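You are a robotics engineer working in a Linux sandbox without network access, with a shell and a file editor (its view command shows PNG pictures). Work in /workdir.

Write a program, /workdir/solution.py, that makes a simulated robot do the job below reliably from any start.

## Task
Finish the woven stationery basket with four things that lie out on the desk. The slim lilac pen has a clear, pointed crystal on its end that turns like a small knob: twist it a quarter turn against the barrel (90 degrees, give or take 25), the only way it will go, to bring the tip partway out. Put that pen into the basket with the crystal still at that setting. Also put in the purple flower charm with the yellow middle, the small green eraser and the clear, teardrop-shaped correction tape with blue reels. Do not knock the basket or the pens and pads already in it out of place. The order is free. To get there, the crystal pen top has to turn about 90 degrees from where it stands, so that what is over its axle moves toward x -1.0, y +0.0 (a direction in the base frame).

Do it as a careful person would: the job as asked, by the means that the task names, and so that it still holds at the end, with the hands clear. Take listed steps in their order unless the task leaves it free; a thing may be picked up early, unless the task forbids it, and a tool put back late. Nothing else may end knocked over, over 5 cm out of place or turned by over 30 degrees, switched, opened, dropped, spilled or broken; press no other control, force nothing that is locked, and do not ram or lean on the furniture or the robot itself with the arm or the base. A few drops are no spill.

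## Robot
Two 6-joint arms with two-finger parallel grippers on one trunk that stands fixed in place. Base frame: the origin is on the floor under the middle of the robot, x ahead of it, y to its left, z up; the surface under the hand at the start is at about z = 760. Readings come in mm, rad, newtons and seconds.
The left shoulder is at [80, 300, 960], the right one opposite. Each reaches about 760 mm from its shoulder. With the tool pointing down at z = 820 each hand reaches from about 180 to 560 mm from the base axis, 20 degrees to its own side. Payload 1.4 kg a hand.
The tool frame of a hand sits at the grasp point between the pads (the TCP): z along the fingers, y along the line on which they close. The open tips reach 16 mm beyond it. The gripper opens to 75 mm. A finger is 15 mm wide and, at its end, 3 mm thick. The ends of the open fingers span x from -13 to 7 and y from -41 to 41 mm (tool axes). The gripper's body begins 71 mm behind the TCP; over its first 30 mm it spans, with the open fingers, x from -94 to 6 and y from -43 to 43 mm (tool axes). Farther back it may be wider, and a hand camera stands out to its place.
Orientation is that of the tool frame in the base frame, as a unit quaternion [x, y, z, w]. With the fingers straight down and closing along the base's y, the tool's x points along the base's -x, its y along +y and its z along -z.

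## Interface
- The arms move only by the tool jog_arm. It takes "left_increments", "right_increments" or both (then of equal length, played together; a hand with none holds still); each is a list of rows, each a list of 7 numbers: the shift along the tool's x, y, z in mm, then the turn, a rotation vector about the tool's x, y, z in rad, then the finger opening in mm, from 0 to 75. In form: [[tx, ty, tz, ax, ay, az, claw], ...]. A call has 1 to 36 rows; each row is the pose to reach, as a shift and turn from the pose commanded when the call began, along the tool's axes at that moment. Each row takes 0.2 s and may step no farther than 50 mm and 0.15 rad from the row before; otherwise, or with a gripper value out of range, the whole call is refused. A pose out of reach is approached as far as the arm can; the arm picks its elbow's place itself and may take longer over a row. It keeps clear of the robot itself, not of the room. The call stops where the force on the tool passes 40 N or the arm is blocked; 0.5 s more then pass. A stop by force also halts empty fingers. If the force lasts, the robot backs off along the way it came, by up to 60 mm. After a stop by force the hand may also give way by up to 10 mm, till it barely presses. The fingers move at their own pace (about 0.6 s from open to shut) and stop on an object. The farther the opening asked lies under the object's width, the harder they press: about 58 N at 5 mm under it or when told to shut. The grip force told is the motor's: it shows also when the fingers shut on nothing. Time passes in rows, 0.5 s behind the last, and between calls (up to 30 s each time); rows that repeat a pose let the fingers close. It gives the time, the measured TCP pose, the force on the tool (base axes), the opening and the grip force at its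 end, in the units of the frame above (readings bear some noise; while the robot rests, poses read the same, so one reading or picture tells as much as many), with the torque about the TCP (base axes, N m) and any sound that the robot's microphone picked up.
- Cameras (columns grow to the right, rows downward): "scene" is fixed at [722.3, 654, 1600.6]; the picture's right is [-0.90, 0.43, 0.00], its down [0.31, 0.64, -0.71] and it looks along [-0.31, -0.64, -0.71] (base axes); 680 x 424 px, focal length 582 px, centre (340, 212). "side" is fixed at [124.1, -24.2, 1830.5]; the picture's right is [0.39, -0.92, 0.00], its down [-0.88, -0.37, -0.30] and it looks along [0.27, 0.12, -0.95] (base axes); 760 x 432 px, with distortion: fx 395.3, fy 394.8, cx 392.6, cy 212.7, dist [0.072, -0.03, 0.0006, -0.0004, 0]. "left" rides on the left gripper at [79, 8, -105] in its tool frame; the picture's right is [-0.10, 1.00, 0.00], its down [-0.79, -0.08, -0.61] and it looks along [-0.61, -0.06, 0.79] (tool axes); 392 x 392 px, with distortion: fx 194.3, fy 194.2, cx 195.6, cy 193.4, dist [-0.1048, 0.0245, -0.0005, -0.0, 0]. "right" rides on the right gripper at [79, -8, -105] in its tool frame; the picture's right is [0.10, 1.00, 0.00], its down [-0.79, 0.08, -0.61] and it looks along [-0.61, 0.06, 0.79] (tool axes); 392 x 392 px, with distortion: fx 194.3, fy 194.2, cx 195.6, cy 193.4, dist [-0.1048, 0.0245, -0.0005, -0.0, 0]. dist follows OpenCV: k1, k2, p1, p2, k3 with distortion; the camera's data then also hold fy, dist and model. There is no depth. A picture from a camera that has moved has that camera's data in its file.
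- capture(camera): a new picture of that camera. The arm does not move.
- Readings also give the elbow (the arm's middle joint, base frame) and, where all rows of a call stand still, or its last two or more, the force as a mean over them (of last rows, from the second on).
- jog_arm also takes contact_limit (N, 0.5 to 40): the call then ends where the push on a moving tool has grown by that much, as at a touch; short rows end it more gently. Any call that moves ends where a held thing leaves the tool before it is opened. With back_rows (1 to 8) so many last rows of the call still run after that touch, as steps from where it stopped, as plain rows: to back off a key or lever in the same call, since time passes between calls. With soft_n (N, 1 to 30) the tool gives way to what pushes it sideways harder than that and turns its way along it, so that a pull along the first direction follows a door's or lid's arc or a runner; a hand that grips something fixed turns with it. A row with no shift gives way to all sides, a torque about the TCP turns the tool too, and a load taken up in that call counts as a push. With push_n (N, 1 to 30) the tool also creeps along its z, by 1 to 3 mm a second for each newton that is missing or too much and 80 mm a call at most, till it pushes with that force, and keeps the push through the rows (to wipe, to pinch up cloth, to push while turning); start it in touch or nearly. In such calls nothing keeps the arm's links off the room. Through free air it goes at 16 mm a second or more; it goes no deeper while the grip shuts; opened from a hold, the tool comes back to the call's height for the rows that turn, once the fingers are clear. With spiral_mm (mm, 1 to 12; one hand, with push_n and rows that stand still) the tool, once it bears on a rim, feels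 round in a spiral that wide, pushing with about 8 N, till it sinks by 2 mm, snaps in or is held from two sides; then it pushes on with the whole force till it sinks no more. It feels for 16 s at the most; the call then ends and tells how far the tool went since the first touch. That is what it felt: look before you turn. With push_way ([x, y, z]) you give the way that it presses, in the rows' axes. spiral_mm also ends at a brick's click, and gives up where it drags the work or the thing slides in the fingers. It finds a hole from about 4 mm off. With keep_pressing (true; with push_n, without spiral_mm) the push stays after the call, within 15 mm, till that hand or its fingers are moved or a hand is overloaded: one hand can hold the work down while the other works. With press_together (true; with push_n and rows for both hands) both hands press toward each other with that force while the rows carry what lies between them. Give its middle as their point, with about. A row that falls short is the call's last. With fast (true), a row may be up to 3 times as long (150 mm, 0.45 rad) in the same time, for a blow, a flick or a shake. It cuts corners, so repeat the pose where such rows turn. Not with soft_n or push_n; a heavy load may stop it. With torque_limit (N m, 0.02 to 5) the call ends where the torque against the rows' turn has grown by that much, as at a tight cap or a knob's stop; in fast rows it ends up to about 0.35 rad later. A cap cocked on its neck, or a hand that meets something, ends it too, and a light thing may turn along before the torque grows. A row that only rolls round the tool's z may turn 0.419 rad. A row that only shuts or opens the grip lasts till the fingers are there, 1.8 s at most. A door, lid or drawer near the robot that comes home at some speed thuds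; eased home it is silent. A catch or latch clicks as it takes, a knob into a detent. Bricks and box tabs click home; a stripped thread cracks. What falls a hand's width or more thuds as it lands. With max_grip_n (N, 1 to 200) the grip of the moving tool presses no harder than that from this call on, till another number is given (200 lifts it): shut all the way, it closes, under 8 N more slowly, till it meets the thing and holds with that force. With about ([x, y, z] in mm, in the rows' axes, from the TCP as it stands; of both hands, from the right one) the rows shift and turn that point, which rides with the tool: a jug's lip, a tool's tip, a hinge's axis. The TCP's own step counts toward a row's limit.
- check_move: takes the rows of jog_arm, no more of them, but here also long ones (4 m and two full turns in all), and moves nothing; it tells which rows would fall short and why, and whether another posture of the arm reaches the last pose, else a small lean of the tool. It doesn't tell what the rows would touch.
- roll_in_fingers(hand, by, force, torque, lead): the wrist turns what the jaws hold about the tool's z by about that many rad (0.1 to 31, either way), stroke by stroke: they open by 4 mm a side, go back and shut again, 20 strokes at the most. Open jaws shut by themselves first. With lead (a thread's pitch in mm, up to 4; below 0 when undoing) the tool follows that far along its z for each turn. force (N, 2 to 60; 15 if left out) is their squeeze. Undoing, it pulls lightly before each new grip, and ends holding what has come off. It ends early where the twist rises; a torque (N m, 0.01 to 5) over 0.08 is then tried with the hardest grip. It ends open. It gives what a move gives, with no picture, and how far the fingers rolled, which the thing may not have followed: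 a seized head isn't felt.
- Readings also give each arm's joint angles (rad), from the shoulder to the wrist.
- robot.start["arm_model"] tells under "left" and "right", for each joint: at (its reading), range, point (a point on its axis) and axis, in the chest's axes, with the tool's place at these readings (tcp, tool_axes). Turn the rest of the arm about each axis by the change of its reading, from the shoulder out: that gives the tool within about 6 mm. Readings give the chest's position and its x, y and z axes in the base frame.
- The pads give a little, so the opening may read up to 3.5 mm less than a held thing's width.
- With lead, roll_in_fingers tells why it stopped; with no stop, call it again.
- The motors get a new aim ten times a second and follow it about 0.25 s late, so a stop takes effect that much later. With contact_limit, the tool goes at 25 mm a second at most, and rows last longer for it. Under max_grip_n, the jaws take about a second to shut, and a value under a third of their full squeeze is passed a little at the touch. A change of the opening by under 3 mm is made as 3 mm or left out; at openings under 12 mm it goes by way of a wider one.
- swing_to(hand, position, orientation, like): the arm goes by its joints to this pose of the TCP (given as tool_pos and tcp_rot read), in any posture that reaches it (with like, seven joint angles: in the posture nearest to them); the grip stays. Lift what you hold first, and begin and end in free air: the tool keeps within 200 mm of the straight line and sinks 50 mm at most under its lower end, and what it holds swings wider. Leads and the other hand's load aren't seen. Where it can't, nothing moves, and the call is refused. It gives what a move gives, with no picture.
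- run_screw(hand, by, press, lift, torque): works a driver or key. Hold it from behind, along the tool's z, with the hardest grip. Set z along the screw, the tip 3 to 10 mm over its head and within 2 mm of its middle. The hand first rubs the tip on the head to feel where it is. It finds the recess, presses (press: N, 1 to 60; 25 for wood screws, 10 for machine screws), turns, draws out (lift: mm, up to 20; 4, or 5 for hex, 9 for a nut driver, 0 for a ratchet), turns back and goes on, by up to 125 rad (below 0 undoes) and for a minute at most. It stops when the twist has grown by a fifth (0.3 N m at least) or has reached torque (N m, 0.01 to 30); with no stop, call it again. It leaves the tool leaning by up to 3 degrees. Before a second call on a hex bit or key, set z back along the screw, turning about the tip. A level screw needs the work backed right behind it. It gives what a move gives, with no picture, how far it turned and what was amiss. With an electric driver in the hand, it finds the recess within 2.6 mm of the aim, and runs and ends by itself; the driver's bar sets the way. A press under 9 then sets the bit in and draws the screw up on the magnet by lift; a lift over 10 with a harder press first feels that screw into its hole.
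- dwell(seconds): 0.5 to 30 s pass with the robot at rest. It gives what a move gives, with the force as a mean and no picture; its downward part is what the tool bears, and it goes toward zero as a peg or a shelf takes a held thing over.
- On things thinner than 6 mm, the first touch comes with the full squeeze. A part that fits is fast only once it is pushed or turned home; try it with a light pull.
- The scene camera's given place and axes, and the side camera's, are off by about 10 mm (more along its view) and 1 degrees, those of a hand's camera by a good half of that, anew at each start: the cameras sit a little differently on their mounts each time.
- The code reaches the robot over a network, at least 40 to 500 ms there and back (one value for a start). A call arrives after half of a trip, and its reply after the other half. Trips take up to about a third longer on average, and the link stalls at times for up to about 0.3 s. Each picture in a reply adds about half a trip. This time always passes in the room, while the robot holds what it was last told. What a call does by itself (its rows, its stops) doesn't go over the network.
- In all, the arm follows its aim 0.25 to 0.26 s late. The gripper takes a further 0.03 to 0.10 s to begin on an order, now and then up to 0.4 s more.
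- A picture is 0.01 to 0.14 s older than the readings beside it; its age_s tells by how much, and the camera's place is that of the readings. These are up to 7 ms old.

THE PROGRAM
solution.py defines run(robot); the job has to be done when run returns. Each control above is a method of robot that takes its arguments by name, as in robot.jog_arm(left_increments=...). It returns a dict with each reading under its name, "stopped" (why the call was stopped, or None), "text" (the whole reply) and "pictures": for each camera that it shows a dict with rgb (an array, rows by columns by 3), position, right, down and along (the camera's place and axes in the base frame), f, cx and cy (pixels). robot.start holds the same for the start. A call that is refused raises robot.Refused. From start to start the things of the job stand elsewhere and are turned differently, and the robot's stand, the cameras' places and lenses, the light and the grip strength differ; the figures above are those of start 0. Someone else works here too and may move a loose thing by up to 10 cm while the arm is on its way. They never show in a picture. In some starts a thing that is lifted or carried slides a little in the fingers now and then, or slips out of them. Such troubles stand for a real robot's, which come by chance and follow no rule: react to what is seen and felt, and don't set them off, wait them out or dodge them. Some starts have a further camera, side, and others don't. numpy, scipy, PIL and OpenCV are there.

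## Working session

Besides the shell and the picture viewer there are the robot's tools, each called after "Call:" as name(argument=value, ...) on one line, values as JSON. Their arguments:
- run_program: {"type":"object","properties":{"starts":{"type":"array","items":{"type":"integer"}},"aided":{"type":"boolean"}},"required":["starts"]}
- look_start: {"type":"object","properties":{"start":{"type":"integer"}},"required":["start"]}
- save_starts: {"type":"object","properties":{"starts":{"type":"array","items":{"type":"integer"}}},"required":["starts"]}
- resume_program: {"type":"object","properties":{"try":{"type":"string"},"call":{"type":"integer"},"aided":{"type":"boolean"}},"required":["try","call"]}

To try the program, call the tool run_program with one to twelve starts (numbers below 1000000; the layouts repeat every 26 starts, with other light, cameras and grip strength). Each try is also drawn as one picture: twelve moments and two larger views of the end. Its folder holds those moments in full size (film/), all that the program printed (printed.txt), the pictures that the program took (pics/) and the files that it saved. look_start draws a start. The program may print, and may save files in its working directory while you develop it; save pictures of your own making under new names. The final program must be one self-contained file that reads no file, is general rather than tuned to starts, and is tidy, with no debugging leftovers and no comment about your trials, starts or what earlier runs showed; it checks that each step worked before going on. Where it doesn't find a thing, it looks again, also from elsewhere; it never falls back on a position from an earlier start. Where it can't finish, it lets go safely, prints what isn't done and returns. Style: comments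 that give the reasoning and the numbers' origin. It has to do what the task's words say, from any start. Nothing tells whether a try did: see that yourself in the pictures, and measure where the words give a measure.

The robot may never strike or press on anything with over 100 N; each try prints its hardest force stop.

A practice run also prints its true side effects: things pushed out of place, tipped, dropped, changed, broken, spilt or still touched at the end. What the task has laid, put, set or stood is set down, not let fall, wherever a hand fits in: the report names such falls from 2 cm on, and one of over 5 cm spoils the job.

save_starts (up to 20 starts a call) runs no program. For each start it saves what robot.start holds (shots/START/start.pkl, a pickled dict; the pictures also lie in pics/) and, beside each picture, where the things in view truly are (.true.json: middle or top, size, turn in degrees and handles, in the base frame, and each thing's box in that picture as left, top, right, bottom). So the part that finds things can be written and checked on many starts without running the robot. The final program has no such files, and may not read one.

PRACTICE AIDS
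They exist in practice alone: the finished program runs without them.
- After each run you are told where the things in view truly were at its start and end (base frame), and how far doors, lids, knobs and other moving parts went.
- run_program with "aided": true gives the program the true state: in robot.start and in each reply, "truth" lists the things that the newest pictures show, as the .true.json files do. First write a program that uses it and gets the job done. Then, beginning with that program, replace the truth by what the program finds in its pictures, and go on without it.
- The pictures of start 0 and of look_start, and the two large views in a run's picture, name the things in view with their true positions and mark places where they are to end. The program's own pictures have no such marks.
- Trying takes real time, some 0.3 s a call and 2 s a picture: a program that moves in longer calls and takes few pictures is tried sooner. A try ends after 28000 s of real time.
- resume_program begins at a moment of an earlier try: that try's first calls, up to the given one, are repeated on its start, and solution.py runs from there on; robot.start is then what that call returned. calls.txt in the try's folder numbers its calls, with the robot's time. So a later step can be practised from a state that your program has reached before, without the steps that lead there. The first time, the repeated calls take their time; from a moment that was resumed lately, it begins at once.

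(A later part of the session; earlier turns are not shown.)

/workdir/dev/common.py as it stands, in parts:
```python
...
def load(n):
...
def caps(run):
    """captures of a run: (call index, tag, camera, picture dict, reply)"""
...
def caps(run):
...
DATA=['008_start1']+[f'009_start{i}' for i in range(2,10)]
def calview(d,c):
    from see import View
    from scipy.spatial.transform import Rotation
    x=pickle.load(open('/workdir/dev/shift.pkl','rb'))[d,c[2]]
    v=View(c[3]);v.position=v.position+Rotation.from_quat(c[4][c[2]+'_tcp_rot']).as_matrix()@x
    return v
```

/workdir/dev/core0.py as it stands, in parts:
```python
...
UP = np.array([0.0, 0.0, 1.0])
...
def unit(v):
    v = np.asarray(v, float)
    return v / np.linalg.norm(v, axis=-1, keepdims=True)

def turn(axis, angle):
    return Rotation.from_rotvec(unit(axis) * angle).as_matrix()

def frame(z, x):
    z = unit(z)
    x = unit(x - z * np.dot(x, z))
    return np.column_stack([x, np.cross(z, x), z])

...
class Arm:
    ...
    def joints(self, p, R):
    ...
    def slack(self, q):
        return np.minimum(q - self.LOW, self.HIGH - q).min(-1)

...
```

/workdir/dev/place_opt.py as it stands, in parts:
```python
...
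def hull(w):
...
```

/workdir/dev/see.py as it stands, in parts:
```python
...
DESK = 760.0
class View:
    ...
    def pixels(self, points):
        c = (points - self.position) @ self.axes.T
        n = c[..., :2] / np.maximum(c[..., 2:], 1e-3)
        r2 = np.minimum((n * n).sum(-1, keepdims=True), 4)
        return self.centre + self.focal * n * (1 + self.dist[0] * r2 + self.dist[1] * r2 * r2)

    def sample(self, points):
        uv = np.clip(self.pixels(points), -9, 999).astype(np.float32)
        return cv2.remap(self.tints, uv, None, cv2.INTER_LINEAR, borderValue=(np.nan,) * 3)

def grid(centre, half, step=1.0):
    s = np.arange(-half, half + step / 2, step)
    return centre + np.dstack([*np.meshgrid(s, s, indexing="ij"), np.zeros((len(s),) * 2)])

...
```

```bash
cd /workdir; cat >> dev/see.py <<'E'

RIM_RADIUS, RIM_Z, FOOT_RADIUS = 196.0, 828.0, 173.0
def rim_fit(views, guess, half, step):
    centres = grid(np.array([*guess[:2], RIM_Z]), half, step).reshape(-1, 1, 3)
    a = np.radians(np.arange(80, 281, 2))
    out = np.column_stack([np.cos(a), np.sin(a), 0 * a])
    score = 0
    for view in views:
        k = (view.position[2] - RIM_Z) / (view.position[2] - DESK - 5)
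        radius = np.maximum(RIM_RADIUS, k * FOOT_RADIUS + (1 - k) * ((view.position - centres) * out).sum(-1))
        inner, outer = (view.sample(centres + (radius + gap)[..., None] * out) for gap in (-3 - step, 3 + step))
        score = score + np.clip(np.nan_to_num((inner - outer) @ [0, -1, 0.4]), -0.4, 0.4).mean(1) / 0.4
    return centres[score.argmax(), 0], score.max() / len(views)
E
cat > dev/t8.py <<'E'
import sys; sys.path.insert(0,'dev')
from common import *
from see import *
np.set_printoptions(precision=0,suppress=True,linewidth=200)
for d in DATA:
    A=caps(d); T0={t['name']:t for t in A[0][4]['truth']}; bas=np.array(T0['woven basket']['centre'])
    for side in ('left','right'):
        V=[calview(d,c) for c in A if c[1].startswith('basket') and c[2]==side]
        line=f'{d[-6:]} {side:5}'
        c,s=rim_fit(V[:1],[680,0],200,6);line+=' coarse %4.0f %4.0f %.2f |'%(*(c-bas)[:2],s)
        for vs in ([V[0]],[V[1]],[V[2]],[V[3]],V[1:],V):
            c1,s=rim_fit(vs,c,45,1.5);line+=' %4.0f %4.0f %.2f |'%(*(c1-bas)[:2],s)
        print(line)
print()
for n in range(26):
    s,T=load(n);bas=np.array(T['woven basket']['centre']);line=str(n)
    for cam in ('scene','side'):
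        c,sc=rim_fit([View(s['pictures'][cam])],[680,0],200,6);line+=' %4.0f %4.0f %.2f |'%(*(c-bas)[:2],sc)
    print(line)
E
python dev/t8.py
```

```text
start1 left  coarse   -1    5 0.82 |   -2    4 0.54 |   -1  -26 0.26 |   40    6 0.18 |    6  -14 0.34 |   -1  -28 0.20 |    4    2 0.23 |
start1 right coarse   11  -13 0.75 |    4   -4 0.53 |   41  -18 0.39 |   38  -18 0.24 |   38   26 0.28 |   11    4 0.20 |   16  -12 0.25 |
start2 left  coarse    1   -3 0.79 |   -2   -6 0.60 |   37   -2 0.30 |   46    2 0.21 |    2  -27 0.37 |    2  -30 0.23 |    6  -10 0.25 |
start2 right coarse   19   -3 0.74 |   16   -2 0.55 |   46  -18 0.32 |    7   24 0.28 |    7   18 0.38 |   10   18 0.27 |   12   15 0.26 |
start3 left  coarse   -7   23 0.80 |    2   20 0.56 |   28    0 0.26 |   38   -4 0.21 |   14    5 0.35 |   16    0 0.21 |    4   17 0.20 |
start3 right coarse   -1  -25 0.75 |   -7  -18 0.57 |    8   -8 0.40 |   10   -2 0.26 |    6  -13 0.31 |    8   -8 0.30 |    6  -19 0.27 |
start4 left  coarse   17   -9 0.67 |   17   -9 0.57 |   62   21 0.31 |   62   22 0.20 |    2  -33 0.36 |   59   20 0.20 |   17   -3 0.19 |
start4 right coarse   -1  -21 0.75 |   -6  -16 0.56 |    8  -12 0.35 |   32  -14 0.20 |    8  -15 0.28 |    8  -12 0.25 |    8  -16 0.26 |
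start5 left  coarse    1   -9 0.80 |   -0  -10 0.59 |   32   -3 0.32 |   44    0 0.23 |    2  -32 0.39 |   -0  -36 0.27 |    4  -12 0.28 |
start5 right coarse   13   -9 0.78 |    8  -10 0.65 |   19   -6 0.33 |   12   -6 0.25 |    1   16 0.41 |    4   24 0.22 |   13  -10 0.27 |
start6 left  coarse   -5    3 0.75 |    6    3 0.51 |   28    2 0.30 |    2   -3 0.23 |   22   -9 0.31 |   -5  -30 0.21 |    4    3 0.27 |
start6 right coarse   -5   -9 0.70 |  -11   -3 0.48 |   -2    2 0.35 |    2   -8 0.25 |   14    2 0.32 |    1   -6 0.25 |    1   -6 0.30 |
start7 left  coarse    1    3 0.77 |    6    0 0.51 |   31    6 0.32 |   46    9 0.21 |    7  -22 0.34 |    1  -22 0.22 |    6   -2 0.27 |
start7 right coarse   13   -3 0.75 |   12   -2 0.60 |   24   -3 0.32 |   10   24 0.26 |    6   10 0.39 |   14   18 0.23 |   18   -3 0.28 |
start8 left  coarse    7    3 0.78 |    2   -4 0.53 |   38    8 0.33 |   48    6 0.23 |    6  -27 0.38 |    4  -27 0.27 |    7   -3 0.27 |
start8 right coarse    7   -9 0.76 |    2   -3 0.60 |   13   -6 0.32 |    8  -10 0.25 |    1    8 0.40 |   10    4 0.26 |   12   -3 0.30 |
start9 left  coarse    7  -23 0.74 |   -0  -28 0.53 |   52   -0 0.26 |    1    4 0.23 |    2  -41 0.35 |   -0  -36 0.23 |    1  -26 0.28 |
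start9 right coarse    1  -11 0.77 |   -4  -10 0.63 |    7    1 0.32 |    4   10 0.24 |    1    6 0.37 |    4   12 0.29 |    6   -4 0.25 |

0  -11  -23 0.92 |   -5  -23 0.79 |
1   17  -13 0.89 |    5   -1 0.85 |
2   19   -3 0.69 |   13   15 0.91 |
3   -1   23 0.75 |   -7   -1 0.76 |
4    5   15 0.84 |   -7    3 0.74 |
5    7   15 0.95 |    1  -27 0.86 |
6   13    3 0.92 |    1   -9 0.81 |
7   13   -9 0.90 |   13    9 0.82 |
8    7   -9 0.73 |    7   -9 0.72 |
9    7  -23 0.48 |    7  -17 0.75 |
10   17  -23 0.88 |    5   -5 0.83 |
11   17  -23 0.92 |   17   -5 0.79 |
12   -7  -21 0.82 |    5   -9 0.74 |
13   -9   23 0.74 |    3   -7 0.85 |
14    1    9 0.90 |    1   -3 0.85 |
15   13  -21 0.67 |    1  -15 0.77 |
16    5  -15 0.87 |   -1   -3 0.82 |
17   11  -25 0.77 |    5   -7 0.75 |
18    7    7 0.88 |    7   -5 0.73 |
19   31    9 0.52 |   13   21 0.70 |
20   31  -13 0.51 |    7  -19 0.74 |
21   21   -1 0.82 |    9   -1 0.79 |
22    5   -3 0.82 |    5   -9 0.72 |
23   19   23 0.89 |   13   -1 0.83 |
24    7  -27 0.86 |   13   -9 0.74 |
25    7   -3 0.97 |    1   -9 0.84 |
```

```bash
cd /workdir; cat > dev/t9.py <<'E'
import sys; sys.path.insert(0,'dev')
from common import *
from core0 import *
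from place_opt import hull
import itertools
np.set_printoptions(precision=2,suppress=True,linewidth=200)
class Fake:
    def __init__(s,st): s.start=st
    def swing_to(s,**k): return s.start
s,T=load(0)
H,W=Arm(Fake(s),'right'),Arm(Fake(s),'left')
hh=hull(40)
for sign in (1,-1):
    res=[]
    for az,el in itertools.product(range(60,181,15),range(0,61,15)):
        a,e=np.radians([az,el]);c=np.array([np.cos(a)*np.cos(e),np.sin(a)*np.cos(e),np.sin(e)])
        for phi in range(-60,61,15):
            z=turn(c,np.radians(phi))@unit(-UP+c*c[2]);Rh=frame(z,sign*c)
            C=np.array(list(itertools.product((240,270,300,330,360),(-60,-30,0,30,60,90),(840,860,880,900,930))),float)
            ph=C-87*c-12*z
            qh=H.joints(ph,Rh);sh=H.slack(qh)
            lo=np.minimum((ph[:,None]+hh@Rh.T)[...,2].min(1),(C-147*c)[:,2])
            xm=(ph[:,None]+hh@Rh.T)[...,0].max(1)
            best=np.full(len(C),-9.)
            for direction in (1,-1):
              b=np.full(len(C),-9.)
              for p0 in range(30,360,60):
                sl=np.full(len(C),9.)
                for k in (0,45,90):
                    Rt=frame(-c,turn(c,np.radians(p0+direction*k))@Rh[:,2])
                    for back in (0,55):
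                        pt=C+back*c
                        P=pt[:,None]+hh@Rt.T
                        sl=np.minimum(sl,np.where((P[...,2].min(1)>800)&((P[...,0]<410)|(P[...,2]>870)).all(1),W.slack(W.joints(pt,Rt)),-1))
                b=np.maximum(b,sl)
              best=b if direction==1 else np.minimum(best,b)
            sc=np.where((lo>790)&(xm<420),np.minimum(sh,best),-1)
            for i in np.argsort(-sc)[:40]: res.append((sc[i],az,el,phi,C[i],qh[i],lo[i]))
    res.sort(key=lambda r:-r[0])
    print('sign',sign)
    for zmax in (930,880,860):
        for r in [r for r in res if r[4][2]<=zmax][:5]: print('%.2f'%r[0],*r[1:6],round(r[6]))
        print()
E
time python dev/t9.py
```

```text
sign 1
0.72 105 45 0 [300. -60. 900.] [0.1  0.48 1.93 0.89 0.77 1.34] 796
0.72 105 45 0 [300. -60. 930.] [0.1  0.39 1.9  1.01 0.77 1.34] 826
0.72 120 45 -15 [300. -60. 900.] [0.1  0.5  1.92 0.79 0.82 1.23] 796
0.72 120 45 -15 [300. -60. 930.] [0.1  0.41 1.89 0.9  0.82 1.23] 826
0.72 120 45 -15 [270. -60. 930.] [0.11 0.32 2.03 0.84 0.82 1.25] 826

0.49 105 30 0 [300. -60. 880.] [0.15 0.35 1.94 0.92 0.52 1.44] 806
0.49 105 30 -15 [330. -60. 880.] [0.13 0.25 2.11 0.55 0.54 1.57] 806
0.49 90 30 30 [270. -30. 880.] [0.26 0.55 1.77 1.29 0.58 1.55] 806
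0.48 90 30 15 [300. -60. 880.] [0.14 0.38 1.92 1.06 0.54 1.58] 806
0.47 105 30 -15 [300. -60. 880.] [0.14 0.16 2.24 0.51 0.54 1.59] 806

-1.00 60 0 -60 [240. -30. 860.] [ 1.65  0.43  2.04  1.45 -0.79 -2.2 ] 838
-1.00 60 0 -60 [240. -60. 860.] [ 1.66  0.35  2.17  1.4  -0.78 -2.18] 838
-1.00 60 0 -60 [240. -60. 840.] [ 1.66  0.43  2.18  1.31 -0.78 -2.18] 818
-1.00 60 0 -60 [240.  30. 840.] [ 1.64  0.64  1.77  1.49 -0.8  -2.21] 818
-1.00 60 0 -60 [240.   0. 840.] [ 1.64  0.57  1.92  1.43 -0.8  -2.21] 818

sign -1
0.90 105 45 -15 [360.  30. 930.] [ 0.53  0.25  1.86  0.46  0.63 -1.01] 826
0.88 105 45 -15 [360.  30. 900.] [ 0.53  0.32  1.92  0.34  0.63 -1.01] 796
0.86 105 45 -15 [360.  60. 930.] [ 0.6   0.3   1.81  0.43  0.59 -0.94] 826
0.86 105 45 -15 [360.   0. 930.] [ 0.45  0.21  1.91  0.51  0.67 -1.1 ] 826
0.84 105 45 -15 [360.  60. 900.] [ 0.6   0.37  1.86  0.31  0.59 -0.94] 796

0.67 90 30 15 [300. -60. 880.] [ 0.39  0.3   1.81  1.1   0.58 -1.27] 806
0.67 90 30 0 [330. -60. 880.] [ 0.4   0.17  1.97  0.79  0.48 -1.12] 806
0.63 90 30 0 [300. -30. 880.] [ 0.54  0.11  2.05  0.7   0.44 -0.97] 806
0.63 90 30 0 [300. -60. 880.] [ 0.44  0.07  2.09  0.75  0.47 -1.07] 806
0.62 105 30 -15 [360. -60. 880.] [ 0.36  0.2   1.96  0.63  0.47 -1.31] 806

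-1.00 60 0 -60 [240. -30. 860.] [ 1.49  0.6   1.71  1.47 -0.9   0.76] 838
-1.00 60 0 -60 [240. -60. 860.] [ 1.48  0.51  1.86  1.4  -0.9   0.75] 838
-1.00 60 0 -60 [240. -60. 840.] [ 1.48  0.57  1.87  1.33 -0.9   0.75] 818
-1.00 60 0 -60 [240.  30. 840.] [ 1.5   0.82  1.39  1.58 -0.89  0.78] 818
-1.00 60 0 -60 [240.   0. 840.] [ 1.5   0.73  1.56  1.49 -0.89  0.77] 818

real	0m31.763s
user	0m31.736s
sys	0m0.120s
```

```bash
cd /workdir; cat > dev/t10.py <<'E'
import sys; sys.path.insert(0,'dev')
from common import *
from see import *
from scipy.optimize import minimize
from scipy.spatial.transform import Rotation
np.set_printoptions(precision=1,suppress=True,linewidth=200)
ref=pickle.load(open('dev/shift.pkl','rb'))
z=np.linspace(12,-36,25);zk=[-36,-20,0,12]
inner=np.c_[np.interp(z,zk,[-37.1,-28.9,-16.1,-3.4]),37.5+0*z,z]; outer=np.c_[5.5+0*z,np.interp(z,zk,[56.9,49.7,43.6,42.1]),z]
E=np.array([e*[1,s,1] for s in (1,-1) for e in (inner,outer)])
def score(v,E,gap):
    uv=v.pixels(E)
    t=np.gradient(uv,axis=1);n=t[...,::-1]*[1,-1];n/=np.linalg.norm(n,axis=-1,keepdims=True)
    n*=np.array([-1,1,1,-1])[:,None,None]*gap
    f=lambda p:ndimage.map_coordinates(v.tints[...,2],[p[...,1],p[...,0]],order=1)
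    return (f(uv+n)-f(uv-n)).mean()
for d in DATA:
    A=caps(d)
    for side in ('left','right'):
        C=[c for c in A if c[2]==side and (c[1].startswith(('survey','basket')) or c[0]==0)]
        V=[View(c[3]) for c in C];line=[]
        r=C[0][4];p=np.array(r[side+'_tool_pos']);R=Rotation.from_quat(r[side+'_tcp_rot']).as_matrix()
        for sel in (range(8),range(5),[0,4],[0,4,6]):
            v=View(C[0][3]);v.tints=np.mean([V[i].tints for i in sel],0)
            x=np.zeros(3)
            for gap in (12,6,3,1.5):
                o=minimize(lambda x:-score(v,p+(E-x)@R.T,gap),x,method='Nelder-Mead',options=dict(initial_simplex=x+np.vstack([np.zeros(3),np.eye(3)*gap]),xatol=0.05,fatol=1e-4));x=o.x
            line+=[x-ref[d,side],'%.2f'%-o.fun]
        print(d[-6:],side[0],(v.position-p)@R,*line)
E
python dev/t10.py
```

```text
start1 l [  78.9    8.  -105.6] [ 0.4 -0.8 -0.1] 0.54 [ 0.1 -0.9  0.8] 0.61 [ 0.2 -0.8  0.7] 0.69 [ 0.5 -0.8 -0.3] 0.63
start1 r [  79.    -7.6 -104.6] [-0.1 -1.4 -0.3] 0.51 [-0.2 -1.4 -0.4] 0.55 [-0.3 -1.4  0.1] 0.63 [-0.1 -1.4 -0.5] 0.57
start2 l [  79.4    7.4 -105.5] [-0.6 -0.5  0.5] 0.53 [-0.5 -0.4  0.6] 0.57 [-0.5 -0.4  0.7] 0.71 [-0.5 -0.5  0.4] 0.61
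start2 r [  79.4   -8.5 -104.5] [-0.3 -0.  -0.3] 0.40 [-0.3 -0.1 -0.1] 0.43 [-0.3 -0.1  0.1] 0.57 [-0.2 -0.  -0.3] 0.48
start3 l [  79.9    7.7 -105.6] [-0.8 -0.5  0.2] 0.55 [-0.8 -0.6  0. ] 0.62 [-1.  -0.5  0.7] 0.68 [-0.8 -0.6 -0.1] 0.64
start3 r [  79.4   -7.7 -104.8] [-0.1 -0.9  0.1] 0.42 [-0.1 -0.9  0.6] 0.40 [-0.5 -1.   2.1] 0.52 [-0.2 -1.   0.8] 0.52
start4 l [  78.7    8.3 -105.6] [ 0.4 -1.4  1. ] 0.44 [ 0.5 -1.4  0.5] 0.44 [ 0.5 -1.3  0.6] 0.59 [ 0.4 -1.3  0.7] 0.56
start4 r [  79.3   -7.5 -104.8] [-0.3 -1.3 -0.1] 0.50 [-0.3 -1.3 -0.1] 0.50 [-0.9 -1.4  1.5] 0.63 [-0.5 -1.3  0.4] 0.61
start5 l [  79.4    7.4 -105.4] [-0.7 -0.4  0.3] 0.41 [-0.9 -0.3  1. ] 0.42 [-0.8 -0.3  1.1] 0.57 [-0.6 -0.3 -0.1] 0.48
start5 r [  78.8   -8.  -104.9] [ 0.  -0.5 -0.1] 0.46 [ 0.  -0.5 -0.1] 0.51 [-0.  -0.6  0.2] 0.62 [ 0.1 -0.5 -0.1] 0.51
start6 l [  79.2    8.1 -105.1] [ 0.1 -1.4  0.2] 0.46 [-0.1 -1.3  1.1] 0.49 [-0.1 -1.3  1.2] 0.68 [ 0.1 -1.3  0.2] 0.56
start6 r [  79.5   -7.3 -105. ] [-0.4 -1.6 -0. ] 0.44 [-0.3 -1.5 -0. ] 0.49 [-0.4 -1.6 -0.1] 0.63 [-0.4 -1.5 -0.2] 0.54
start7 l [  79.2    7.7 -105.6] [-0.3 -0.2  0.8] 0.48 [-0.2 -0.2  0.8] 0.50 [-0.3 -0.2  0.9] 0.59 [-0.2 -0.2  0.3] 0.53
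start7 r [  76.7   -8.  -101.5] [ 2.5 -0.1 -3.2] 0.34 [ 2.6 -0.1 -3.3] 0.37 [ 2.8 -0.  -3.7] 0.50 [ 2.6 -0.1 -3.3] 0.42
start8 l [  78.7    8.  -105.5] [ 0.4 -0.6  0.7] 0.49 [ 0.4 -0.6  0.7] 0.53 [ 0.5 -0.6  0.6] 0.70 [ 0.5 -0.6  0.5] 0.57
start8 r [  79.    -7.8 -104.7] [ 0.5 -0.9 -0.8] 0.42 [ 0.6 -0.9 -0.9] 0.46 [ 0.6 -0.8 -1. ] 0.67 [ 0.5 -0.9 -0.9] 0.55
start9 l [  80.     7.7 -105.5] [-0.8 -0.9  1. ] 0.52 [-2.5 -4.5 15.4] 0.31 [-0.7 -0.9  1.5] 0.68 [-0.8 -0.9  1.5] 0.65
start9 r [  79.5   -8.1 -104.8] [-0.6 -1.2 -0.3] 0.47 [-0.6 -1.2  0.2] 0.50 [-1.1 -1.4  1.9] 0.58 [-0.6 -1.3  0.3] 0.55
```

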